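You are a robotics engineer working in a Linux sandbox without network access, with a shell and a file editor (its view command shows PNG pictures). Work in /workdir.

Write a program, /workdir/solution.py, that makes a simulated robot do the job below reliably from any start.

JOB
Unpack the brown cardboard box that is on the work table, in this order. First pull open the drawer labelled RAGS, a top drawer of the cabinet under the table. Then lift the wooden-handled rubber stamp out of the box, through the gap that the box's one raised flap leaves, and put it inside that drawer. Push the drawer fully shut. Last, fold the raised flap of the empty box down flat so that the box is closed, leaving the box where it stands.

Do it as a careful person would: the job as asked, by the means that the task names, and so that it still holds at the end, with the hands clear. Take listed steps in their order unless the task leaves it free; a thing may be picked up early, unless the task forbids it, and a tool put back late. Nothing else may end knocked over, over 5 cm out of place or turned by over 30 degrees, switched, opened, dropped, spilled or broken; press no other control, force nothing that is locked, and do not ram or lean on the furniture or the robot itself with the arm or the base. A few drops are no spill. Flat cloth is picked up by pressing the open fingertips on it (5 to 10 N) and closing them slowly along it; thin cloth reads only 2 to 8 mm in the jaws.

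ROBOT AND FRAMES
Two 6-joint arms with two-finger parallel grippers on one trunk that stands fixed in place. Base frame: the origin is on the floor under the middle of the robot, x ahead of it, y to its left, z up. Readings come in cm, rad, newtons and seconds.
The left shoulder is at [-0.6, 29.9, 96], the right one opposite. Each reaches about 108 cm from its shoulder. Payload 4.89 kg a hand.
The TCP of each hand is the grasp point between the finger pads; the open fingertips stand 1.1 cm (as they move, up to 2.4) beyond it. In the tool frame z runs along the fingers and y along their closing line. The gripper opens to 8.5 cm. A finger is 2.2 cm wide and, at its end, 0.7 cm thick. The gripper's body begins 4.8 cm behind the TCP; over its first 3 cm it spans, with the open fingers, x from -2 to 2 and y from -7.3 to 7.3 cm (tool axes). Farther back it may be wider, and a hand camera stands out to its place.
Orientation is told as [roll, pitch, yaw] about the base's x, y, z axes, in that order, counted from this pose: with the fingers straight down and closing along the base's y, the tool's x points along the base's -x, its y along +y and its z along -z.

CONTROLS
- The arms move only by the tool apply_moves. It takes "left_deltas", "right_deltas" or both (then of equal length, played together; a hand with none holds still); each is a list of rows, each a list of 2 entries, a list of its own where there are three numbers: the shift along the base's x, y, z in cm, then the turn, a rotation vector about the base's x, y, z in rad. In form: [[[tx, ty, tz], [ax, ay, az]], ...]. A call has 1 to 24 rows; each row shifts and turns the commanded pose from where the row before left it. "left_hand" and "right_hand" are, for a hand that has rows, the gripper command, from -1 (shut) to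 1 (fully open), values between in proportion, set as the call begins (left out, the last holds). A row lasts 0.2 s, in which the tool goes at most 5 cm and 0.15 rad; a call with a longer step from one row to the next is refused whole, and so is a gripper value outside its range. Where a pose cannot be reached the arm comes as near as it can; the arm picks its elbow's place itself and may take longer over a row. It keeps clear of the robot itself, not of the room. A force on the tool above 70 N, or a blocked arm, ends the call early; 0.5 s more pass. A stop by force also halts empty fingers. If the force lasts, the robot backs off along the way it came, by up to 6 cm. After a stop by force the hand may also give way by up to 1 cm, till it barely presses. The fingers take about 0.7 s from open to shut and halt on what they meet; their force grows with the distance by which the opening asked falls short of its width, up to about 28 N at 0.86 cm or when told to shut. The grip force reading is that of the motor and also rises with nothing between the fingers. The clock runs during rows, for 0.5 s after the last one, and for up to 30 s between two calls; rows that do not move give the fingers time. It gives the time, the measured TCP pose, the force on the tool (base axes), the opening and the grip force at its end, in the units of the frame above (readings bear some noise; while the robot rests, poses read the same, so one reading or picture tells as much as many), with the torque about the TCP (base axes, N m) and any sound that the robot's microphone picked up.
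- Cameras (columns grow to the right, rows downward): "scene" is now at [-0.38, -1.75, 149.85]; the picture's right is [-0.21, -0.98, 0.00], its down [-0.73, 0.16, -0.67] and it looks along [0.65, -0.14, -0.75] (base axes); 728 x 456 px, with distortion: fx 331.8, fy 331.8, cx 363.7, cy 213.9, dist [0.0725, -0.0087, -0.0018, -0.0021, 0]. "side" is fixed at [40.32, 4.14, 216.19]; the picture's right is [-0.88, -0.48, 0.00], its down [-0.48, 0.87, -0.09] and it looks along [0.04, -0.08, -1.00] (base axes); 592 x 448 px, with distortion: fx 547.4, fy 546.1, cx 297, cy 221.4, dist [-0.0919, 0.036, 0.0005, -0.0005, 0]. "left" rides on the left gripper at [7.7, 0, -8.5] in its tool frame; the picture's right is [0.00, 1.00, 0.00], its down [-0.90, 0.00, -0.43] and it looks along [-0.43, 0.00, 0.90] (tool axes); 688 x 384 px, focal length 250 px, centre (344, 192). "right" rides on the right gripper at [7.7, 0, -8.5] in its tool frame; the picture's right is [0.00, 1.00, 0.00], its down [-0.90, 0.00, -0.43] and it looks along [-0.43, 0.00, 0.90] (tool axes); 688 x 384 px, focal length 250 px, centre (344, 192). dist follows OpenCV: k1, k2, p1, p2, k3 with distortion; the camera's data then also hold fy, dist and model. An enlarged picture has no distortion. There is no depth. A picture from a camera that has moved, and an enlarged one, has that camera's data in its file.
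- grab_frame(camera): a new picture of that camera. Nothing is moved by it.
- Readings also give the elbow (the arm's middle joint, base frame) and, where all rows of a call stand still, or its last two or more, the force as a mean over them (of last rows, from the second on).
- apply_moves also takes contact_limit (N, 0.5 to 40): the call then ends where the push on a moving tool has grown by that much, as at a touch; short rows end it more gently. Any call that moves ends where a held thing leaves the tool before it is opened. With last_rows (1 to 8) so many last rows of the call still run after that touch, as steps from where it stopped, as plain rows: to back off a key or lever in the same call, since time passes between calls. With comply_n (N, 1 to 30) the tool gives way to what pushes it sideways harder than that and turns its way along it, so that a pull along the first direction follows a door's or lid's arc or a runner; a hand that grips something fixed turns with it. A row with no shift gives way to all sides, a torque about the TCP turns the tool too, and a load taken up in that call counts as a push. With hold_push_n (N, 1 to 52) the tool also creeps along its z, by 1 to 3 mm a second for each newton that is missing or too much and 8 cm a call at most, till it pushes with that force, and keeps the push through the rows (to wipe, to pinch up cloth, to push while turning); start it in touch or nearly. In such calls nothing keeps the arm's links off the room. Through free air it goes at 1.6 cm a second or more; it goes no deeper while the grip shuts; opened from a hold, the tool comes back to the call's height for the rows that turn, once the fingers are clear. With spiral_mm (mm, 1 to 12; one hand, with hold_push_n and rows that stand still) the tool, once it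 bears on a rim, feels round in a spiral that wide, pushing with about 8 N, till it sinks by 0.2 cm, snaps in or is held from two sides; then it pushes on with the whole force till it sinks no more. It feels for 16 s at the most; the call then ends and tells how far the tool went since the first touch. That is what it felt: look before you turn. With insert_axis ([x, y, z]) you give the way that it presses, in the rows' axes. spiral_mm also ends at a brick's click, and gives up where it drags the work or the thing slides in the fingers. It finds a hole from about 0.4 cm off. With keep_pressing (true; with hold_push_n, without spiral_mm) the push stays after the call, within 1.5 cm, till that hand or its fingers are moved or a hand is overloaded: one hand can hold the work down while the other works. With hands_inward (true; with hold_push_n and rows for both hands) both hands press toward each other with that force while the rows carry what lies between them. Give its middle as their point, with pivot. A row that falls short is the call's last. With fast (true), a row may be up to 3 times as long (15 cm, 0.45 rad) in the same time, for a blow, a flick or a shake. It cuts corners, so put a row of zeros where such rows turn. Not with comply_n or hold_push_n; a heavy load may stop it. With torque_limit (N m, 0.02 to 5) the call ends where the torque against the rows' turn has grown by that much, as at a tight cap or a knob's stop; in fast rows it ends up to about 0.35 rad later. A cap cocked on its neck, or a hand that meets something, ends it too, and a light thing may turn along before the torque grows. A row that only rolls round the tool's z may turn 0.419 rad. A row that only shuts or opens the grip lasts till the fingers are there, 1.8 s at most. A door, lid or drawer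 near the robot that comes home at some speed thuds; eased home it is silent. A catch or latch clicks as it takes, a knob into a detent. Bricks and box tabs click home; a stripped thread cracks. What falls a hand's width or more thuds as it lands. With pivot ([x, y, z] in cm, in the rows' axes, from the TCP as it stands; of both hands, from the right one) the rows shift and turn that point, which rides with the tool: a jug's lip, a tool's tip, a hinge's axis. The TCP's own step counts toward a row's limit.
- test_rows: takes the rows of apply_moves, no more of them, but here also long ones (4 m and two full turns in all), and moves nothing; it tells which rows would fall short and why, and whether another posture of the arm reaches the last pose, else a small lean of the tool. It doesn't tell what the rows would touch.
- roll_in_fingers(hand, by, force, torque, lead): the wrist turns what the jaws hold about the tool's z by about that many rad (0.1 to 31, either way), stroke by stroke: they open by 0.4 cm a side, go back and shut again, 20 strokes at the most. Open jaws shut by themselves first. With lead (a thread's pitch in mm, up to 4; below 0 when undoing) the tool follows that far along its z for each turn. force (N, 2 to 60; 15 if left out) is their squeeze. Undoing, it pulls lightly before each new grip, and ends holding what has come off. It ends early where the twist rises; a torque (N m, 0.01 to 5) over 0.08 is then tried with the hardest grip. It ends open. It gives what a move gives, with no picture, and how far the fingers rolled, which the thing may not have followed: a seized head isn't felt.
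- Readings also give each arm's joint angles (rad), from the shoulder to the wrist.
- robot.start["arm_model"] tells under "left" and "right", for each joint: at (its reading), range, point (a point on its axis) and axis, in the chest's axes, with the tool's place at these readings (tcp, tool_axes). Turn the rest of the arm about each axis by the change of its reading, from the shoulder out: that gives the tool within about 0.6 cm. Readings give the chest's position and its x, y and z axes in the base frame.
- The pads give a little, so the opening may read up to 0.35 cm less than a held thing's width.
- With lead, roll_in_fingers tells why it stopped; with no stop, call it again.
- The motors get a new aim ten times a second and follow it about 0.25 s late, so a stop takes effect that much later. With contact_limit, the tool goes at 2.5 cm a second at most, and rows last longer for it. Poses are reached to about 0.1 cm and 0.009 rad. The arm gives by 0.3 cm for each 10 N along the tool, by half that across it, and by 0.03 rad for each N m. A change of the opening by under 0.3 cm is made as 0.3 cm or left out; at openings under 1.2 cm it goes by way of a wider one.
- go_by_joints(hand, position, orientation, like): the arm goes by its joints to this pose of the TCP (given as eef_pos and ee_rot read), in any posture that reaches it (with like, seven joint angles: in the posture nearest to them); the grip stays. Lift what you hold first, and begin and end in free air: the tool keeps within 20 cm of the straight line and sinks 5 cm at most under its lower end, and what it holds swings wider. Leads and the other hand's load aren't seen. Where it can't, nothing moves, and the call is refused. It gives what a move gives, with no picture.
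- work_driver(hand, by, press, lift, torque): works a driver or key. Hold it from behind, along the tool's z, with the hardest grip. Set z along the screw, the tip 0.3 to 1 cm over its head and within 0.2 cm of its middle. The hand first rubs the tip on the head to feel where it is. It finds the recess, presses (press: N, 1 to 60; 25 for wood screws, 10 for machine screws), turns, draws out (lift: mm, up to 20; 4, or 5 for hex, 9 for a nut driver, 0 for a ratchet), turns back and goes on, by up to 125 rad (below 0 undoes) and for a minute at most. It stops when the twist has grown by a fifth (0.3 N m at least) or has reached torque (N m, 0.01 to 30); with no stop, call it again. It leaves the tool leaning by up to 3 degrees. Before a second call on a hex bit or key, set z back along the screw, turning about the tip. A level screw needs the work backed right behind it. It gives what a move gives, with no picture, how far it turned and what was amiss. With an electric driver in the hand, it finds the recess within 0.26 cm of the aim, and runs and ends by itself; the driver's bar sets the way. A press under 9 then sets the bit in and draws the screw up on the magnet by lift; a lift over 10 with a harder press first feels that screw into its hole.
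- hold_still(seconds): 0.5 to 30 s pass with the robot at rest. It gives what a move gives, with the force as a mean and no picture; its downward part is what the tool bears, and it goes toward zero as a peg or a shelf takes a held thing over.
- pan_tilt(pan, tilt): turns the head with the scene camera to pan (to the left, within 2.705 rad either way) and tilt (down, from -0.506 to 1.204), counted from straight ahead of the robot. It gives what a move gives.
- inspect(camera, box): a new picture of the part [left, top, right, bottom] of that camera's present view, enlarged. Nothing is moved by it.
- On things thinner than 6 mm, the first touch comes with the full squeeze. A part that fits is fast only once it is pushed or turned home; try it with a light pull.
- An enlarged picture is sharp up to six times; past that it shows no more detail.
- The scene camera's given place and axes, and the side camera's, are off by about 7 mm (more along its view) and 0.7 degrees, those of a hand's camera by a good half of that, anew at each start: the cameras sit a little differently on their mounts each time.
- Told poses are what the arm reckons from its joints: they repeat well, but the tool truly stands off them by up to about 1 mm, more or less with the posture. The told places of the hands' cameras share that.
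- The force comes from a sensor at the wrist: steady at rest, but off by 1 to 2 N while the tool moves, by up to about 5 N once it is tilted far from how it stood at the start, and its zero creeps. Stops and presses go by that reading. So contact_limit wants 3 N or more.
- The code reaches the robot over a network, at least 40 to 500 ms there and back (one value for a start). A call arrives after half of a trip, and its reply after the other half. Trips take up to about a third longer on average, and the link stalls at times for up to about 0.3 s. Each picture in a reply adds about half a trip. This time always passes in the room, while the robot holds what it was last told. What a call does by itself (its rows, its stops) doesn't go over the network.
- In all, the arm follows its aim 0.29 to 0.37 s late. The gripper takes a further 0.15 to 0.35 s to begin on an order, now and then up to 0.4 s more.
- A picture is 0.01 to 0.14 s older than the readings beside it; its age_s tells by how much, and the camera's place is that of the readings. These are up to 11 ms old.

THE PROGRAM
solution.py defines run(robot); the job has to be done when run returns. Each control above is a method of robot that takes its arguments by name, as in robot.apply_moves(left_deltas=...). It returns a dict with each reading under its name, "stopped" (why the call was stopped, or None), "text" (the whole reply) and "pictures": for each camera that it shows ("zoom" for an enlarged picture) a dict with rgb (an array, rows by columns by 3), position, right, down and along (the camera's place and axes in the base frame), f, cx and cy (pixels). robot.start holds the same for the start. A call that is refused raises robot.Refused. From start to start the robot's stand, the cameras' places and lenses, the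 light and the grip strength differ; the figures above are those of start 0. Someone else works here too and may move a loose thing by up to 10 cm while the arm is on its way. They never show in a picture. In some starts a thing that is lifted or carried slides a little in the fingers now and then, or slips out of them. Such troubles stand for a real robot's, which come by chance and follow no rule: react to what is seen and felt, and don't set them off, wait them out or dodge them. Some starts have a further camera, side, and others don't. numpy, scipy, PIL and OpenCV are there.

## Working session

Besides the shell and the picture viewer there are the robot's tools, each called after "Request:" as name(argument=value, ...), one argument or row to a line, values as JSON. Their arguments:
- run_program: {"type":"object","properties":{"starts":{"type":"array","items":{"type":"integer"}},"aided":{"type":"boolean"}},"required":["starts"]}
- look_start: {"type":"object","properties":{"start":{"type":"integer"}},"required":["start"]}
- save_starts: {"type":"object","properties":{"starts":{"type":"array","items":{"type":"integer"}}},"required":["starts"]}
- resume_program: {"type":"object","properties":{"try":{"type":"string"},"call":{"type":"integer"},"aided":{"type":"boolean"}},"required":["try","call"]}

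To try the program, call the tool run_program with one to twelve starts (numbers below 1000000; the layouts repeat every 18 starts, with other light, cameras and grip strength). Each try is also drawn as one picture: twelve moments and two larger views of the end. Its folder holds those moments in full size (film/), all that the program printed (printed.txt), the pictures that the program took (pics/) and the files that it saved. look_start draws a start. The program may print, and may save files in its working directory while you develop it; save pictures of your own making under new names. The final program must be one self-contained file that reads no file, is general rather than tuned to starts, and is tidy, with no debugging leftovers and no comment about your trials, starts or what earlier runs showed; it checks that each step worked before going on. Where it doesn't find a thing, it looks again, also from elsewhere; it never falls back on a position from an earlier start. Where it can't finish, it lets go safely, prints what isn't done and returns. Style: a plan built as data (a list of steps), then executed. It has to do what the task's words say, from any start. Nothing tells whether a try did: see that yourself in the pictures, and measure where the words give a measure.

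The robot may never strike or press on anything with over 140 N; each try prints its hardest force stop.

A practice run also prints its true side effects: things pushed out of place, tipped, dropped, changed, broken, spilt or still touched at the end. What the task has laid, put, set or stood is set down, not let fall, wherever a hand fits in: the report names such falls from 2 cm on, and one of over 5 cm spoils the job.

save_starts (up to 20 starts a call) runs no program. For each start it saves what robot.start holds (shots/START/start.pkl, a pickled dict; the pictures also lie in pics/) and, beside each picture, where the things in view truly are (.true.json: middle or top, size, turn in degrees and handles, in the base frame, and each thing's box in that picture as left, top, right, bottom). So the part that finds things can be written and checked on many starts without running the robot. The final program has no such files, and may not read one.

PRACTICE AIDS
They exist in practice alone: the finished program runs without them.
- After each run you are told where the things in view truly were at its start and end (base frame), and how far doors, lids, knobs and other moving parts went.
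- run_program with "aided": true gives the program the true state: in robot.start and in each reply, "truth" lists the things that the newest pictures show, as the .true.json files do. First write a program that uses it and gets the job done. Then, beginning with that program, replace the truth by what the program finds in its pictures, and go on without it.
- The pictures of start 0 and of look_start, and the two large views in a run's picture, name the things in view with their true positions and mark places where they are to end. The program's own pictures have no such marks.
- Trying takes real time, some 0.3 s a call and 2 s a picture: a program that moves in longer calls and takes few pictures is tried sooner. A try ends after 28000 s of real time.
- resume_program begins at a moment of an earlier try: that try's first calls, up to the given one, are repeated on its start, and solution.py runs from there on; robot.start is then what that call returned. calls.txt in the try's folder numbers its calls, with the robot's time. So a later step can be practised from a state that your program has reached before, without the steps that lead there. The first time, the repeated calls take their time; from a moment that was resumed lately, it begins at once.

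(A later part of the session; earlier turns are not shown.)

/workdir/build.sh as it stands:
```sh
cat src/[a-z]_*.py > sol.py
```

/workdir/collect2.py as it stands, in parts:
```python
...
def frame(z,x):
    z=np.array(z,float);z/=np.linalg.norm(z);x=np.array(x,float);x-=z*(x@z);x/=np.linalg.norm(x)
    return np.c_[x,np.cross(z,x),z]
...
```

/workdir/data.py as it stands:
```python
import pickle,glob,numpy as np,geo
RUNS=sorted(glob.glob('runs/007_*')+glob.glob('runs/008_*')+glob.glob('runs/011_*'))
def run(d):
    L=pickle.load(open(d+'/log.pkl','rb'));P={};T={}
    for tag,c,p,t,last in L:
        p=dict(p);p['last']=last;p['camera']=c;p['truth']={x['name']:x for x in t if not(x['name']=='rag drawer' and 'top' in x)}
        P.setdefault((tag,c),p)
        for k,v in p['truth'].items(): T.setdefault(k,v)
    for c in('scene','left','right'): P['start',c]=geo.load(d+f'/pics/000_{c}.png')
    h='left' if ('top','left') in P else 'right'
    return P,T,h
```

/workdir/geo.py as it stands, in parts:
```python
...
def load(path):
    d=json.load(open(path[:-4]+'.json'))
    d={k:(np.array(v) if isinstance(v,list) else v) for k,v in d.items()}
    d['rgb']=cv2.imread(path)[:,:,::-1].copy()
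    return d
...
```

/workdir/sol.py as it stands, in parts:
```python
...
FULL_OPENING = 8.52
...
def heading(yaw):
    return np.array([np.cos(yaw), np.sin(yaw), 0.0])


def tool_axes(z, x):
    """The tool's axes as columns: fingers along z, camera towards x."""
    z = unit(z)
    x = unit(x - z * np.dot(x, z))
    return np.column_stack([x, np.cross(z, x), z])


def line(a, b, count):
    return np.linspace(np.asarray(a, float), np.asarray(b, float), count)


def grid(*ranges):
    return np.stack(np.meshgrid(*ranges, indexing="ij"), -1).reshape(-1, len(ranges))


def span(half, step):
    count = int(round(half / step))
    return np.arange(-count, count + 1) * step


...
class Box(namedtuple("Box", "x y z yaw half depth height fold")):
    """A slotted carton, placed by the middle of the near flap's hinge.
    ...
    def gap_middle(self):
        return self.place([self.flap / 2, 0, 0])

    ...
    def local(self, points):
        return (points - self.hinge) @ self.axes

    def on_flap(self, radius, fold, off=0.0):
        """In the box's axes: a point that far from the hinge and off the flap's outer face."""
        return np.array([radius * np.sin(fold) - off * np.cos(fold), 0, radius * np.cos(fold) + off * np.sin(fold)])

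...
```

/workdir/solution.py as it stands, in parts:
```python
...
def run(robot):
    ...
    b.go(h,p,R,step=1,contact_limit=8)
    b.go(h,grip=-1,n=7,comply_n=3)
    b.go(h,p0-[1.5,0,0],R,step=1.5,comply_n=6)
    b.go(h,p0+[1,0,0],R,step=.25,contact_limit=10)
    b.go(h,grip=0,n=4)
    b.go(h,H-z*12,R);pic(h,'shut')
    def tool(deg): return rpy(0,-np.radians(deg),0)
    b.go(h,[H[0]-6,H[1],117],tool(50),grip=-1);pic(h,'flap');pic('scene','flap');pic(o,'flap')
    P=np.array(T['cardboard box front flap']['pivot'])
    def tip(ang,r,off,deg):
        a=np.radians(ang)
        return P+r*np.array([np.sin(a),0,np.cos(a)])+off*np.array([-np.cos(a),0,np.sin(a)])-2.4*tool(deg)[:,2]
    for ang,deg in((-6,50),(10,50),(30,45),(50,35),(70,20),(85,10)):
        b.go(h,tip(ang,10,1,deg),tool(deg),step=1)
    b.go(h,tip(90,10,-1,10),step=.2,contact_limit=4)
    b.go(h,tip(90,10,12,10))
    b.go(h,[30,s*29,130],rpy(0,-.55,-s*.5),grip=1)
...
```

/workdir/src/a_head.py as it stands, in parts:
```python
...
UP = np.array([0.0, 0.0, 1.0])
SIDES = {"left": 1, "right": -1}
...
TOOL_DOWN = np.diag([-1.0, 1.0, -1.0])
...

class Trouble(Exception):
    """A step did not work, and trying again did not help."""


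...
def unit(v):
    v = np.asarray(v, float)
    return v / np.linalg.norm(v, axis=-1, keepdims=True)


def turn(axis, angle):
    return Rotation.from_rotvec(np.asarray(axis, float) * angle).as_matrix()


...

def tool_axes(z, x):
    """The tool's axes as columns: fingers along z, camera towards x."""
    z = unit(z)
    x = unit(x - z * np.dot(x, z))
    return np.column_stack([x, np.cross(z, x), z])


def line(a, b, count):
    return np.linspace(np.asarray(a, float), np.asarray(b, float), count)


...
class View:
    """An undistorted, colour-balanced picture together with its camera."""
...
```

View /tmp/a.png

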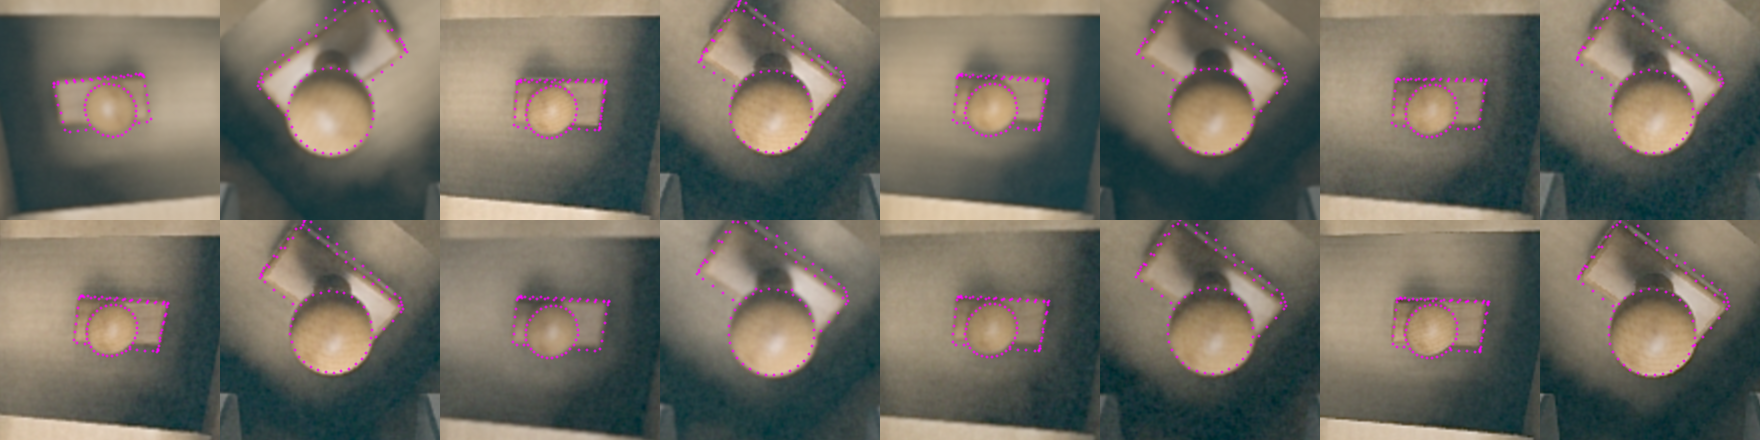

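```bash
cd /workdir && cat > t.py <<'E'
import data,pickle,numpy as np
for d in data.RUNS:
    L=pickle.load(open(d+'/log.pkl','rb'));o=[]
    for tag,c,p,t,last in L:
        if tag in('grip','carry'):
            s=[x for x in t if x['name']=='rubber stamp']
            if s: o.append((tag[0],np.round(np.array(s[0]['handles'][0])-last[c+'_eef_pos'],1).tolist(),s[0]['yaw'],s[0]['tilt'],last[c+'_opening']))
    print(d[5:],*o)
E
python3 t.py
```

```text
007_start1 ('g', [0.1, -0.0, -0.3], 0.0, 0, 3.13) ('c', [-0.0, -0.0, -0.2], 0.0, 1, 3.13) ('c', [0.0, -0.1, -0.3], 0.0, 0, 3.13)
007_start3 ('g', [-0.1, 0.0, -0.2], 0.0, 0, 3.12) ('c', [-0.1, 0.0, -0.1], -1.0, 1, 3.12) ('c', [-0.0, -0.1, -0.2], 4.0, 1, 3.04)
008_start10 ('g', [0.0, -0.0, -0.2], 0.0, 0, 3.12)
008_start11 ('g', [0.0, 0.0, -0.1], 0.0, 0, 3.13) ('c', [0.0, 0.0, -0.2], 0.0, 1, 3.13) ('c', [0.0, -0.0, -0.2], 3.0, 0, 3.13)
008_start12 ('g', [0.0, -0.0, -0.2], 0.0, 0, 3.12) ('c', [-0.1, -0.0, -0.2], 1.0, 0, 3.12) ('c', [-0.0, 0.0, -0.1], 0.0, 0, 3.12)
008_start2 ('g', [-0.0, 0.0, -0.3], 0.0, 0, 3.12) ('c', [-0.1, -0.0, -0.3], 0.0, 0, 3.12) ('c', [-0.1, 0.0, -0.4], -6.0, 0, 3.07)
008_start4 ('g', [-0.0, -0.0, -0.1], 0.0, 0, 3.12)
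008_start5 ('g', [0.0, 0.0, -0.2], 0.0, 0, 3.13) ('c', [-0.0, -0.0, -0.3], 0.0, 1, 3.13) ('c', [0.1, 0.0, -0.3], 0.0, 0, 3.13)
008_start6 ('g', [0.1, -0.1, -0.2], 0.0, 0, 3.12) ('c', [0.1, -0.1, -0.2], 1.0, 0, 3.12) ('c', [0.0, -0.0, -0.2], 0.0, 0, 3.12)
008_start7 ('g', [-0.1, 0.0, -0.2], 0.0, 0, 3.12) ('c', [0.0, 0.0, -0.2], 0.0, 0, 3.12) ('c', [0.0, 0.0, -0.2], 0.0, 0, 3.12)
008_start8 ('g', [0.0, 0.0, -0.1], 0.0, 0, 3.13) ('c', [-0.1, 0.1, -0.1], 0.0, 0, 3.13) ('c', [0.0, 0.1, -0.2], 0.0, 0, 3.13)
008_start9 ('g', [-0.1, 0.0, -0.3], 0.0, 0, 3.13) ('c', [0.0, 0.0, -0.3], 0.0, 0, 3.13) ('c', [0.0, 0.1, -0.3], 0.0, 0, 3.13)
011_start10 ('g', [-0.1, 0.0, -0.1], 0.0, 0, 3.12) ('c', [-0.0, 0.0, 0.0], -4.0, 4, 3.04)
011_start13 ('g', [0.0, 0.0, -0.1], 0.0, 0, 3.13) ('c', [0.0, 0.0, -0.1], -5.0, 3, 3.07)
011_start14 ('g', [-0.0, -0.0, -0.2], 0.0, 0, 3.12) ('c', [0.0, -0.0, -0.3], 0.0, 0, 3.12)
011_start15 ('g', [0.0, -0.1, -0.1], 0.0, 0, 3.13) ('c', [0.0, 0.0, -0.0], 5.0, 0, 3.09)
011_start16 ('g', [-0.0, -0.0, -0.1], 0.0, 0, 3.13) ('c', [-0.1, -0.0, -0.2], 0.0, 0, 3.13)
011_start17 ('g', [0.1, -0.1, -0.1], 0.0, 0, 3.11) ('c', [0.1, -0.1, 0.0], 5.0, 7, 3.08)
011_start18 ('g', [0.0, 0.0, -0.1], 0.0, 0, 3.12) ('c', [0.0, 0.0, -0.1], 0.0, 1, 3.12)
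011_start19 ('g', [-0.0, 0.0, -0.2], 0.0, 0, 3.13) ('c', [-0.1, 0.1, -0.3], -4.0, 0, 3.02)
011_start20 ('g', [0.0, 0.0, -0.1], 0.0, 0, 3.13) ('c', [0.0, -0.1, -0.2], 0.0, 1, 3.13)
011_start21 ('g', [-0.0, -0.1, -0.2], 0.0, 0, 3.12) ('c', [0.0, -0.0, -0.2], 0.0, 0, 3.12)
011_start22 ('g', [0.0, 0.0, -0.1], 0.0, 0, 3.12) ('c', [0.1, 0.0, -0.0], -4.0, 4, 3.04)
011_start4 ('g', [-0.1, 0.0, -0.1], 0.0, 0, 3.12) ('c', [0.0, 0.1, -0.2], 0.0, 0, 3.12)
```

```bash
cd /workdir && cat > src/e_grasp.py <<'E'
# ---------------------------------------------------------------- where the hand fits

# Half the hand's width along its closing line: a row for each opening, a column for each
# distance behind the grasp point. Farther back stand its body and its camera.
OPENINGS = [0.0, 3.2, 4.7, FULL_OPENING]
DEPTHS = [1.0, 3.0, 4.0, 5.0, 6.0, 7.0, 8.5]
HALF_WIDTHS = np.array([[1.6, 3.8, 4.6, 5.4, 6.2, 6.3, 6.3],
                        [3.2, 5.2, 5.6, 5.9, 6.4, 6.8, 6.8],
                        [3.9, 5.8, 6.0, 6.3, 6.5, 6.8, 6.9],
                        [5.8, 7.0, 7.3, 7.3, 7.3, 7.3, 7.3]])
BODY_CORNERS = [(9.3, 1.4), (3.0, 3.0), (-3.0, 3.0), (-5.5, 1.8)]


def tip_reach(opening):
    """How far the fingertips stand beyond the grasp point."""
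    return np.interp(opening, OPENINGS, [2.4, 2.35, 2.15, 1.1])


def hand_points(opening):
    """Points along the hand's outer edges, in the tool frame."""
    widths = [np.interp(opening, OPENINGS, column) for column in HALF_WIDTHS.T]
    depths = np.arange(-tip_reach(opening), DEPTHS[-1], 0.45)
    outer = np.interp(depths, [depths[0], *DEPTHS], [opening / 2 + 0.7, *widths])
    parts = [np.column_stack([np.full_like(depths, x), outer, -depths]) for x in (-1.2, 1.2)]
    parts += [line([x, 1.5 + opening / 4, -4], [x, 2.5, -8.3], 10) for x in (-2.05, 2.05)]
    parts += [line([x, y, -8.3], [x, y, -19], 16) for x, y in BODY_CORNERS]
    half = np.vstack(parts)
    return np.vstack([half, half * [1, -1, 1]])


def clearance(box, places, axes, opening):
    """For each pose of the tool, the least room between the hand and the box."""
    x, y, z = np.moveaxis(box.local(places[:, None] + hand_points(opening) @ np.swapaxes(axes, 1, 2)), -1, 0)
    outside = np.maximum(np.abs(y) - box.half, np.abs(x - box.flap) - box.flap)
    in_gap = np.minimum(np.minimum(x - 0.2, box.flap - x), box.gap_half - np.abs(y))
    off_lid = np.maximum(z - np.where(x > box.flap - 0.3, 0.25, -0.25), -1.0 - z)
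    lid = np.where(off_lid > 0, np.maximum(off_lid + 0.3, in_gap), in_gap)
    walls = np.where(z < 0, np.minimum(-outside - 0.2, z + box.height - 0.5), np.inf)
    along = x * np.sin(box.fold) + z * np.cos(box.fold)
    off_flap = np.abs(x * np.cos(box.fold) - z * np.sin(box.fold)) - 0.25
    flap = np.where((along > 0) & (along < box.flap + 0.5), off_flap, np.inf)
    return np.maximum(np.minimum(np.minimum(lid, walls), flap), outside).min(1)


E
sh build.sh; cat > t.py <<'E'
from sol import *
import time
box=Box(0,0,105.7,0,18.2,26.4,11.7,-.1)
def poses(yaws,lean):
    out=[];par=[]
    for yaw in yaws:
        for a,b in grid(span(lean,.1),span(lean,.1)):
            if np.hypot(a,b)<=lean+.01: out.append(tool_axes([a,b,-1],heading(yaw)));par.append((yaw,a,b))
    return np.array(out),np.array(par)
A,par=poses(np.radians(np.arange(-170,-5,10)),.7)
print(len(A))
def table(title,z,opening,beyond,filt=None):
    print(title)
    Ax=A if filt is None else A[filt]
    for y in (0,1,2,3,4,5,6,7):
        r=[]
        for x in np.arange(1.6,15,1):
            p=np.array([x,y,z])
            r.append(clearance(box,p+Ax[:,:,2]*(beyond-tip_reach(opening)),Ax,opening).max())
        print(y,' '.join('%5.1f'%v for v in r))
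t=time.time()
print('   '+' '.join('%5.1f'%v for v in np.arange(1.6,15,1)-6.6))
table('upright knob, tips 1.0 beyond, w 4.2',100.6,4.2,1.0)
table('press on lying',97.8,0,0)
table('pinch block top 0.8, w 3',97.4,3,.4)
table('lying knob',96.2,4.0,.5)
print(time.time()-t)
E
python3 t.py
```

```text
2737
    -5.0  -4.0  -3.0  -2.0  -1.0   0.0   1.0   2.0   3.0   4.0   5.0   6.0   7.0   8.0
upright knob, tips 1.0 beyond, w 4.2
0   1.0   0.3   0.5   0.7   0.7   0.4   0.4   0.3   0.2   0.2  -0.0  -0.9  -1.0  -1.2
1   1.0   0.3   0.5   0.7   0.7   0.4   0.3   0.3   0.3   0.2   0.0  -0.8  -1.2  -1.4
2   1.0   0.3   0.5   0.7   0.7   0.6   0.4   0.4   0.4   0.4   0.0  -0.9  -1.3  -1.4
3   0.8   0.3   0.5   0.5   0.5   0.4   0.3   0.3   0.3   0.1   0.0  -1.0  -1.4  -1.8
4   0.7   0.3   0.0   0.1   0.1   0.0   0.0   0.0   0.0  -0.0  -0.5  -1.0  -1.6  -2.0
5   0.5   0.3   0.0   0.1   0.1  -0.0  -0.0  -0.1  -0.5  -0.5  -1.0  -1.5  -2.0  -2.4
6   0.5   0.1   0.0   0.1   0.1  -0.0  -0.6  -0.8  -1.0  -1.2  -1.5  -1.9  -2.5  -3.0
7   0.5   0.1   0.0   0.1  -0.0  -0.0  -0.6  -1.4  -1.5  -1.6  -2.0  -2.5  -2.9  -3.5
press on lying
0   0.6   0.9   0.9   0.6   0.4   0.5   0.5   0.4   0.5   0.5   0.3   0.2   0.0  -0.7
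1   0.6   0.9   0.9   0.6   0.4   0.5   0.5   0.4   0.5   0.5   0.3   0.2   0.3  -0.7
2   0.5   0.8   0.8   0.7   0.4   0.5   0.5   0.5   0.5   0.5   0.3   0.3   0.3  -0.7
3   0.4   0.6   0.6   0.6   0.4   0.4   0.5   0.5   0.6   0.6   0.6   0.4   0.2  -0.7
4   0.1   0.2   0.3   0.3   0.3   0.3   0.3   0.3   0.3   0.3   0.2   0.1  -0.5  -0.8
5   0.0   0.0   0.1  -0.0  -0.0  -0.0  -0.0  -0.1  -0.1  -0.1  -0.7  -0.7  -0.9  -1.5
6   0.0   0.0   0.0  -0.0  -0.1  -0.3  -0.3  -0.6  -1.0  -1.1  -1.1  -1.1  -1.3  -1.9
7  -0.0  -0.0  -0.1  -0.4  -0.8  -0.8  -1.3  -1.3  -1.4  -1.4  -1.4  -1.4  -2.1  -2.3
pinch block top 0.8, w 3
0   0.5   0.2   0.7   0.6   0.5   0.1   0.0   0.1   0.1   0.2   0.2   0.2  -0.1  -0.4
1   0.5   0.3   0.8   0.6   0.5   0.1   0.0   0.1   0.3   0.3   0.3   0.1   0.0  -0.4
2   0.5   0.1   0.6   0.6   0.5   0.1   0.1   0.2   0.3   0.2   0.0  -0.2  -0.2  -0.6
3   0.5   0.0   0.4   0.4   0.4   0.1   0.0   0.1  -0.0   0.1  -0.3  -0.4  -0.5  -0.6
4   0.3   0.0   0.1   0.1  -0.0  -0.0  -0.0   0.0  -0.0  -0.4  -0.8  -0.9  -1.0  -1.5
5   0.2   0.0   0.0  -0.0  -0.0  -0.0  -0.1  -0.3  -0.9  -0.9  -1.1  -1.2  -1.8  -2.0
6   0.2  -0.0  -0.0  -0.0  -0.1  -0.1  -0.3  -0.5  -1.1  -1.1  -1.1  -1.4  -2.2  -2.8
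7   0.1  -0.0  -0.0  -0.1  -0.2  -0.9  -1.0  -1.2  -1.2  -1.2  -1.2  -1.9  -2.4  -3.2
lying knob
0   0.8   0.1   0.1   0.4   0.4   0.5   0.5   0.4   0.1   0.1   0.0  -0.0  -0.1  -0.4
1   0.8   0.1   0.1   0.4   0.5   0.5   0.5   0.1   0.0   0.0  -0.0  -0.0  -0.1  -0.1
2   0.8   0.1   0.0   0.1   0.3   0.4   0.3  -0.0   0.1   0.0   0.1   0.1  -0.0   0.0
3   0.5   0.0   0.0   0.0   0.0  -0.0  -0.0  -0.0  -0.0   0.0  -0.1  -0.1  -0.3  -0.3
4   0.5   0.0   0.0   0.0  -0.0  -0.0  -0.0  -0.0   0.0  -0.0  -0.0  -0.1  -0.5  -1.3
5   0.5   0.0   0.0   0.0  -0.0  -0.0  -0.0  -0.0  -0.1  -0.0  -0.7  -0.7  -1.1  -1.5
6   0.5   0.0   0.0  -0.0  -0.1  -0.0  -0.0  -0.1  -0.1  -0.0  -1.0  -1.6  -1.7  -2.1
7   0.5  -0.0   0.0  -0.0  -0.1  -0.2  -0.5  -0.7  -1.0  -1.0  -1.0  -1.8  -2.4  -2.7
26.03505802154541
```

```bash
cd /workdir && python3 - <<'E'
s=open('src/e_grasp.py').read()
i=s.index('def clearance')
s=s[:i]+'''def clearance(box, places, axes, opening):
    """For each pose of the tool over or in the box, the least room between the hand and the box."""
    x, y, z = np.moveaxis(box.local(places[:, None] + hand_points(opening) @ np.swapaxes(axes, 1, 2)), -1, 0)
    in_gap = np.minimum(box.flap - x, box.gap_half - np.abs(y))
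    off_lid = np.maximum(z - np.where(x > box.flap - 0.3, 0.25, -0.25), -1.2 - z)
    lid = np.where(off_lid > 0, np.maximum(off_lid, in_gap), in_gap)
    front = np.where(z < 0, x, x * np.cos(box.fold) - z * np.sin(box.fold)) - 0.25
    front = np.maximum(front, z - box.flap * np.cos(box.fold) - 0.25)
    return np.minimum(np.minimum(lid, front), z + box.height - 0.5).min(1)


'''
open('src/e_grasp.py','w').write(s)
s=open('t.py').read()
s=s.replace("np.arange(-170,-5,10)),.7)","np.arange(-170,-5,10)),.6)").replace("box=Box(0,0,105.7,0,18.2,26.4,11.7,-.1)","import sys;box=Box(0,0,105.7,0,18.2,26.4,11.7,float(sys.argv[1]))").replace("(0,1,2,3,4,5,6,7)","(0,2,3,4,5,6,7)")
open('t.py','w').write(s)
E
sh build.sh; python3 t.py -.1 > /tmp/o1 & cd /workdir; sleep 1; python3 t.py -.8 >/tmp/o2; wait; paste /tmp/o1 /tmp/o2
```

```text
2057	2057
    -5.0  -4.0  -3.0  -2.0  -1.0   0.0   1.0   2.0   3.0   4.0   5.0   6.0   7.0   8.0	    -5.0  -4.0  -3.0  -2.0  -1.0   0.0   1.0   2.0   3.0   4.0   5.0   6.0   7.0   8.0
upright knob, tips 1.0 beyond, w 4.2	upright knob, tips 1.0 beyond, w 4.2
0  -0.9  -0.6   0.2   0.4   0.5   0.4   0.4   0.2   0.0  -0.2  -0.7  -0.9  -1.0  -1.5	0  -0.9  -0.6   0.2   0.4   0.5   0.5   0.5   0.3   0.2   0.1  -0.3  -0.9  -1.0  -1.5
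2  -1.0  -0.5   0.0   0.3   0.4   0.3   0.3   0.3  -0.0  -0.2  -0.7  -1.0  -1.3  -1.8	2  -1.0  -0.5   0.2   0.3   0.4   0.5   0.5   0.3   0.2   0.0  -0.5  -1.0  -1.3  -1.4
3  -1.2  -0.6   0.1   0.1   0.1   0.0   0.1   0.1   0.0  -0.2  -0.7  -1.2  -1.4  -1.9	3  -1.1  -0.6   0.1   0.1   0.1   0.4   0.4   0.1   0.1  -0.1  -0.7  -1.2  -1.4  -1.9
4  -1.6  -0.6  -0.3   0.1   0.0   0.0  -0.0  -0.1  -0.3  -0.3  -0.7  -1.6  -1.8  -2.4	4  -1.4  -0.6  -0.1   0.1   0.1   0.4   0.2  -0.1  -0.1  -0.3  -0.7  -1.6  -1.8  -2.4
5  -1.6  -0.8  -0.6  -0.1  -0.1  -0.1  -0.0  -0.3  -0.5  -0.5  -1.3  -1.7  -2.3  -2.9	5  -1.6  -0.7  -0.6  -0.1  -0.1   0.2   0.1  -0.2  -0.5  -0.5  -1.3  -1.7  -2.3  -2.9
6  -1.8  -1.5  -1.0  -1.0  -0.8  -0.6  -0.6  -0.8  -1.0  -1.2  -1.5  -2.3  -2.7  -3.4	6  -1.7  -1.4  -1.0  -1.0  -0.7  -0.6  -0.6  -0.8  -1.0  -1.2  -1.5  -2.3  -2.7  -3.4
7  -2.5  -2.0  -1.7  -1.5  -1.3  -1.3  -1.3  -1.5  -1.7  -1.8  -2.2  -2.5  -3.3  -3.7	7  -2.4  -1.9  -1.7  -1.5  -1.3  -1.3  -1.3  -1.5  -1.7  -1.8  -2.2  -2.5  -3.3  -3.7
press on lying	press on lying
0   0.6   0.6   0.6   0.3   0.4   0.5   0.5   0.4   0.3   0.5   0.1  -0.3  -0.9  -1.2	0   0.6   0.6   0.6   0.5   0.6   0.5   0.4   0.4   0.5   0.6   0.5   0.1  -0.6  -1.2
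2   0.5   0.5   0.5   0.4   0.4   0.5   0.5   0.5   0.3   0.5   0.2   0.1  -0.7  -1.0	2   0.5   0.5   0.6   0.7   0.7   0.6   0.5   0.4   0.4   0.6   0.4   0.1  -0.7  -1.0
3   0.3   0.6   0.5   0.4   0.3   0.2   0.4   0.5   0.3   0.5   0.4   0.1  -0.7  -1.1	3   0.3   0.6   0.5   0.6   0.5   0.3   0.4   0.4   0.6   0.6   0.4   0.1  -0.7  -1.1
4  -0.3   0.1   0.1   0.1   0.1   0.2   0.2   0.2   0.2   0.2  -0.1  -0.4  -0.8  -1.4	4  -0.1   0.1   0.2   0.2   0.2   0.2   0.2   0.2   0.2   0.2   0.1  -0.4  -0.8  -1.4
5  -0.8  -0.8  -0.8  -0.8  -0.8  -0.7  -0.7  -0.7  -0.7  -0.7  -0.7  -0.8  -1.4  -1.5	5  -0.8  -0.7  -0.7  -0.7  -0.7  -0.7  -0.7  -0.7  -0.7  -0.7  -0.7  -0.8  -1.4  -1.5
6  -1.1  -1.1  -1.1  -1.1  -1.1  -1.1  -1.1  -1.1  -1.1  -1.1  -1.1  -1.1  -1.8  -2.4	6  -1.1  -1.1  -1.1  -1.1  -1.1  -1.1  -1.1  -1.1  -1.1  -1.1  -1.1  -1.1  -1.8  -2.4
7  -1.5  -1.5  -1.5  -1.5  -1.5  -1.5  -1.5  -1.5  -1.5  -1.5  -1.5  -1.9  -2.1  -2.8	7  -1.5  -1.5  -1.5  -1.5  -1.5  -1.5  -1.5  -1.5  -1.5  -1.5  -1.5  -1.9  -2.1  -2.8
pinch block top 0.8, w 3	pinch block top 0.8, w 3
0  -0.7   0.0   0.4   0.4   0.0   0.1   0.0   0.0   0.1  -0.3  -0.7  -0.5  -0.3  -0.8	0  -0.3   0.1   0.4   0.4   0.1   0.1   0.1   0.1   0.1   0.3   0.3   0.1  -0.3  -0.8
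2  -1.0  -0.0   0.5   0.3   0.2   0.0   0.0   0.1   0.2   0.0  -0.0  -0.2  -0.5  -1.0	2  -0.7  -0.0   0.5   0.3   0.2   0.1   0.0   0.0   0.2   0.1  -0.0  -0.2  -0.5  -1.0
3  -1.0  -0.1   0.2   0.2   0.2  -0.3  -0.3  -0.2  -0.1  -0.3  -0.4  -0.5  -0.5  -1.5	3  -0.7  -0.1   0.2   0.2   0.2  -0.1  -0.2  -0.2  -0.1   0.0  -0.4  -0.5  -0.5  -1.5
4  -1.1  -0.6  -0.4  -0.4  -0.4  -0.4  -0.3  -0.4  -0.4  -0.4  -0.8  -1.2  -1.5  -1.5	4  -1.1  -0.6  -0.4  -0.3  -0.2  -0.3  -0.2  -0.3  -0.4  -0.4  -0.8  -1.2  -1.5  -1.5
5  -1.1  -1.1  -1.1  -1.0  -0.7  -0.7  -0.7  -1.0  -1.0  -1.1  -1.1  -1.8  -2.2  -2.5	5  -1.1  -1.1  -1.1  -1.0  -0.7  -0.7  -0.7  -1.0  -1.0  -1.1  -1.1  -1.8  -2.2  -2.5
6  -1.2  -1.1  -1.1  -1.0  -1.0  -1.0  -1.0  -1.0  -1.2  -1.1  -1.1  -1.8  -2.7  -3.2	6  -1.2  -1.1  -1.1  -1.0  -1.0  -1.0  -1.0  -1.0  -1.2  -1.1  -1.1  -1.8  -2.7  -3.2
7  -1.8  -1.4  -1.4  -1.4  -1.3  -1.3  -1.3  -1.3  -1.4  -1.4  -1.6  -2.1  -2.8  -3.7	7  -1.8  -1.4  -1.4  -1.4  -1.3  -1.3  -1.3  -1.3  -1.4  -1.4  -1.6  -2.1  -2.8  -3.7
lying knob	lying knob
0  -1.0  -0.3  -0.0   0.3   0.3   0.0   0.0   0.1   0.0   0.0   0.0  -0.0  -0.1  -0.4	0  -0.4  -0.1   0.0   0.2   0.3   0.0   0.0   0.1   0.0   0.0   0.0  -0.0  -0.1  -0.4
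2  -1.1  -0.5  -0.3  -0.3   0.0   0.0  -0.4  -0.3  -0.4  -0.4  -0.4  -0.4  -0.4  -1.1	2  -0.9  -0.2  -0.3  -0.3   0.0   0.0  -0.4  -0.3  -0.3  -0.2  -0.3  -0.4  -0.4  -0.8
3  -1.3  -1.2  -1.0  -0.5  -0.5  -0.5  -0.4  -0.3  -1.2  -1.1  -1.2  -1.3  -1.3  -1.4	3  -1.1  -1.2  -1.0  -0.5  -0.5  -0.5  -0.4  -0.3  -1.0  -1.1  -0.9  -1.2  -1.1  -1.2
4  -1.4  -1.3  -1.1  -1.0  -1.0  -1.0  -1.0  -1.0  -1.1  -1.2  -1.6  -1.6  -1.7  -2.1	4  -1.4  -1.3  -1.1  -1.0  -1.0  -1.0  -1.0  -1.0  -1.1  -1.2  -1.3  -1.1  -1.4  -1.5
5  -1.5  -1.3  -1.2  -1.2  -1.2  -1.2  -1.2  -1.2  -1.2  -1.4  -1.5  -1.9  -2.1  -2.4	5  -1.5  -1.3  -1.2  -1.2  -1.2  -1.2  -1.2  -1.2  -1.2  -1.3  -1.4  -1.5  -1.8  -2.3
6  -1.7  -1.4  -1.4  -1.4  -1.4  -1.4  -1.4  -1.4  -1.4  -1.4  -1.6  -1.9  -2.5  -2.8	6  -1.7  -1.4  -1.4  -1.4  -1.4  -1.4  -1.4  -1.4  -1.4  -1.4  -1.6  -1.7  -2.5  -2.8
7  -2.2  -1.6  -1.6  -1.6  -1.6  -1.6  -1.6  -1.6  -1.6  -1.6  -1.7  -2.6  -2.7  -3.5	7  -2.2  -1.6  -1.6  -1.6  -1.6  -1.6  -1.6  -1.6  -1.6  -1.6  -1.7  -2.6  -2.7  -3.5
14.843298196792603	14.223517179489136
```

```bash
cd /workdir && python3 - <<'E'
s=open('src/a_head.py').read()
i=s.index('def tool_axes');j=s.index('def line(')
s=s[:i]+'''def lean_to(yaw, angle):
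    """The direction that is that angle off straight down, towards the heading yaw."""
    return np.sin(angle) * heading(yaw) - np.cos(angle) * UP


def swing(z):
    """The shortest turn from straight down to z."""
    axis = np.cross(-UP, z)
    return turn(axis / (np.linalg.norm(axis) + 1e-12), np.arctan2(np.linalg.norm(axis), -z[2]))


def tool_axes(z, twist):
    """The tool's axes as columns: fingers along z, twisted from having the camera towards the robot."""
    return swing(z) @ turn(UP, twist) @ TOOL_DOWN


def twist_of(axes):
    level = swing(axes[:, 2]).T @ axes @ TOOL_DOWN
    return np.arctan2(level[1, 0], level[0, 0])


'''+s[j:]
s=s.replace('''class Trouble(Exception):
    """A step did not work, and trying again did not help."""''','''class Trouble(Exception):
    """A step did not work."""''')
open('src/a_head.py','w').write(s)
E
cat > src/f_robot.py <<'E'
# ---------------------------------------------------------------- the robot

class Body:
    """The robot, its newest readings and what is known of its cameras."""

    def __init__(self, robot):
        self.robot = robot
        self.readings = robot.start
        self.whites = {}
        self.errors = {}

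    def call(self, control, **arguments):
        self.readings = getattr(self.robot, control)(**arguments)
        return self.readings["stopped"]

    def picture(self, camera):
        return self.robot.grab_frame(camera=camera)["pictures"][camera]

    def view(self, camera):
        return View(self.picture(camera), self.whites[camera], self.errors.get(camera))

    def zoom(self, window):
        return View(self.robot.inspect(camera="scene", box=window)["pictures"]["zoom"], self.whites["scene"])


class Arm:
    def __init__(self, body, hand):
        self.body, self.hand, self.side = body, hand, SIDES[hand]

    @property
    def place(self):
        return np.array(self.body.readings[self.hand + "_eef_pos"], float)

    @property
    def axes(self):
        return Rotation.from_euler("xyz", self.body.readings[self.hand + "_ee_rot"]).as_matrix() @ TOOL_DOWN

    @property
    def opening(self):
        return self.body.readings[self.hand + "_opening"]

    def view(self):
        return self.body.view(self.hand)

    def rows(self, places, axes, step):
        """Rows through these places that turn the tool evenly to axes, never by way of a half twist."""
        corners = np.vstack([self.place, places])
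        along = np.concatenate([[0], np.cumsum(np.linalg.norm(np.diff(corners, axis=0), axis=1) + 1e-6)])
        first, last = self.axes, self.axes if axes is None else axes
        twists = twist_of(first), twist_of(last)
        angle = abs(twists[1] - twists[0]) + np.arccos(np.clip(first[:, 2] @ last[:, 2], -1, 1))
        shares = np.linspace(0, 1, int(max(along[-1] / step, angle / 0.12)) + 2)
        path = np.column_stack([np.interp(shares * along[-1], along, c) for c in corners.T])
        turns = [tool_axes(unit((1 - s) * first[:, 2] + s * last[:, 2]), np.interp(s, [0, 1], twists)) for s in shares]
        return [[shift.tolist(), Rotation.from_matrix(b @ a.T).as_rotvec().tolist()]
                for shift, a, b in zip(np.diff(path, axis=0), turns, turns[1:])]

    def play(self, rows, opening=None, **options):
        """Run the rows; gives the reason if they were stopped."""
        if opening is not None:
            options[self.hand + "_hand"] = float(np.clip(2 * opening / FULL_OPENING - 1, -1, 1))
        for first in range(0, len(rows), 24):
            stopped = self.body.call("apply_moves", **{self.hand + "_deltas": rows[first:first + 24]}, **options)
            if stopped:
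                return stopped
        return None

    def move(self, places, axes=None, step=2.5, **options):
        """Go through free air; a stop on the way, or falling short, is trouble."""
        stopped = self.play(self.rows(places, axes, step), **options)
        if stopped:
            raise Trouble(stopped)
        if np.linalg.norm(self.place - np.atleast_2d(places)[-1]) > 1.5:
            raise Trouble(f"the {self.hand} arm fell short of its aim")

    def feel(self, places, limit, step=0.25):
        """Creep on till something is touched; tells whether it was."""
        stopped = self.play(self.rows(places, None, step), contact_limit=limit)
        if stopped and "left the tool" in stopped:
            raise Trouble(stopped)
        return bool(stopped)

    def grip(self, opening, **options):
        self.play([[[0.0] * 3, [0.0] * 3]] * 7, opening, **options)


E
sh build.sh; cat sol.py > solution.py; cat >> solution.py <<'E'
def run(robot):
    import sys; sys.stdout=open('log.txt','w',buffering=1)
    np.set_printoptions(precision=2,suppress=True,linewidth=200)
    body=Body(robot);arm=Arm(body,'right')
    def truth(tag):
        t={x['name']:x for x in robot.grab_frame(camera='right')['truth']}
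        r=body.readings
        print(tag,arm.place,arm.opening,r['right_wrist_force'],r['stopped'] and r['stopped'][:90],[(k[-5:],t[k]['centre'],t[k].get('yaw'),t[k].get('tilt'),t[k].get('now'),t[k].get('handles') if 'stamp' in k else '') for k in('rubber stamp','cardboard box','cardboard box front flap') if k in t])
        return t
    box=Box(66.8,-6,105.7,0,18.2,26.4,11.7,-.1)
    down=tool_axes(-UP,np.pi/2)
    # widen
    A=tool_axes(lean_to(np.pi,.0),np.pi/2)
    arm.move([[73.4,-6,116]],tool_axes(-UP,np.radians(127)),opening=0)
    arm.move([[72,-6,120]],tool_axes(-UP,0))
    arm.move([box.place(box.on_flap(11.5,f,-1.4))+2.4*UP for f in np.arange(0,-.81,-.1)],step=1)
    truth('wide');box=box._replace(fold=-.8)
    arm.move([arm.place+[4,0,3],[73.4,-6,116]],tool_axes(-UP,np.pi/2));t=truth('back')
    ori=np.array([tool_axes(unit([a,b,-1]),tw) for tw in np.radians(np.arange(40,141,6)) for a,b in grid(span(.4,.08),span(.4,.08)) if a>-.25])
    tilt=np.arccos(-ori[:,2,2])
    def best(ps,opening,beyond,ok=True):
        c=np.min([clearance(box,p+ori[:,:,2]*(beyond-tip_reach(opening)),ori,opening) for p in ps],0)
        k=np.argmax(np.minimum(c,.6)-.5*tilt-9*(~np.broadcast_to(ok,c.shape)));print('  clear',c[k],'tilt',tilt[k],ori[k][:,2],np.degrees(twist_of(ori[k])));return ori[k]
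    for rnd in range(2):
        s=t['rubber stamp'];k=np.array(s['handles'][0]);ax=unit(k-s['centre']);blk=k-ax*5.15;L=np.cross(ax,UP)
        ends=[blk+L*e+1.55*UP for e in(-2,2)];p=min(ends,key=lambda p:np.linalg.norm((p-box.gap_middle)[:2]))
        d=(box.gap_middle+[-1.5,0,0]-k)*[1,1,0]
        q=p+d;q[:2]=np.clip(q[:2],box.gap_middle[:2]-[5,3.5],box.gap_middle[:2]+[5,3.5])
        A=best([p,(p+q)/2,q],0,0);z=A[:,2]
        arm.move(p-z*12,A,opening=0);arm.move(p-z*5,step=1);arm.feel(p-z*1.8,3);truth('touch')
        arm.play(arm.rows(arm.place+z*.15,None,.25));truth('press')
        arm.play(arm.rows(arm.place+q-p,None,.3));truth('drag')
        arm.move(arm.place-z*14,step=1);t=truth('up')
E
```

```text
(no output)
```

Request:
resume_program(
  try="008_start10",
  call=41,
  aided=true,
)

```text
start 10: the program crashed; ended at 73 s after 7 calls; force stops 0; side effects: none; picture: runs/012_start10/film.png
truly, at the start (base frame, cm): rag drawer middle [74.4, -4.5, 80.0], slid to 0.0 (shut 0.0, open 40.0); rubber stamp middle [74.0, -6.0, 98.5], turned 0.0 degrees; cardboard box front flap middle [66.1, -6.0, 112.2], turned to 6.0 degrees (shut -90.0, open 60.0)
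truly, at the end (base frame, cm): rag drawer middle [52.5, -4.5, 80.0], slid to 21.89 (shut 0.0, open 40.0); rubber stamp middle [78.8, -0.5, 96.2], turned -5.0 degrees; rag drawer top [62.1, -4.5, 75.7], turned 0.0 degrees; cardboard box front flap middle [62.3, -6.0, 110.5], turned to 43.3 degrees (shut -90.0, open 60.0); cardboard box left flap middle [80.0, 5.6, 105.2], turned to -90.0 degrees (shut -90.0, open 60.0); cardboard box back flap middle [86.6, -6.0, 105.7], turned to -90.0 degrees (shut -90.0, open 60.0); cardboard box middle [80.0, -6.0, 99.6], turned -90.0 degrees; cardboard box right flap middle [80.0, -17.6, 105.2], turned to -90.0 degrees (shut -90.0, open 60.0); steel tongs middle [101.4, 17.6, 95.2], turned 2.0 degrees; masking tape middle [78.1, -16.0, 76.9], turned 0.0 degrees; valve seat ring middle [90.5, 26.6, 94.9], turned 0.0 degrees; valve seat ring middle [96.4, 26.7, 94.9], turned 20.0 degrees; measuring jug middle [115.5, -5.0, 101.2], turned 90.0 degrees; valve seat ring middle [90.5, 32.0, 94.9], turned 40.0 degrees; shop rag middle [55.0, 2.0, 75.8], its own corners [[49.6, -10.4, 75.8], [49.8, -10.3, 76.0], [48.9, 13.6, 76.0], [48.6, 13.6, 75.8]], 52% lying open; seat tray middle [93.5, 32.0, 94.7], turned 0.0 degrees
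truly, parts that move: rag drawer slides from 0 (shut) to 400 (open) mm: 0 at the start, 0 to 218.9 on the way, 218.9 at the end; cardboard box front flap turns from -90 (shut) to 60 (open) degrees: 6 at the start, 6 to 43.3 on the way, 43.3 at the end; cardboard box back flap turns from -90 (shut) to 60 (open) degrees: -90 at the start, -90 to -90 on the way, -90 at the end; cardboard box left flap turns from -90 (shut) to 60 (open) degrees: -90 at the start, -90 to -90 on the way, -90 at the end; cardboard box right flap turns from -90 (shut) to 60 (open) degrees: -90 at the start, -90 to -90 on the way, -90 at the end
Traceback (most recent call last):
  File "solution.py", line 719, in run
    arm.move(p-z*12,A,opening=0);arm.move(p-z*5,step=1);arm.feel(p-z*1.8,3);truth('touch')
    ~~~~~~~~^^^^^^^^^^^^^^^^^^^^
  File "solution.py", line 677, in move
    raise Trouble(f"the {self.hand} arm fell short of its aim")
<run_path>.Trouble: the right arm fell short of its aim
```

```bash
cd /workdir && cat $(ls -d runs/* | tail -1)/log.txt
```

```text
wide [ 59.55  -6.03 117.2 ] 0.0 [-0.1, -0.2, 0.3] None [('stamp', [78.8, -0.5, 96.2], -5.0, 89, None, [[79.0, 1.7, 96.2]]), ('d box', [80.0, -6.0, 99.6], -90.0, 0, None, ''), (' flap', [62.3, -6.0, 110.5], None, None, 43.3, '')]
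back [ 73.33  -6.06 115.94] 0.0 [-0.5, -0.3, -0.3] None [('stamp', [78.8, -0.5, 96.2], -5.0, 89, None, [[79.0, 1.7, 96.2]]), ('d box', [80.0, -6.0, 99.6], -90.0, 0, None, ''), (' flap', [62.3, -6.0, 110.5], None, None, 43.3, '')]
  clear -2.7513793095786365 tilt 0.11265804047440896 [-0.08 -0.08 -0.99] 52.0
```

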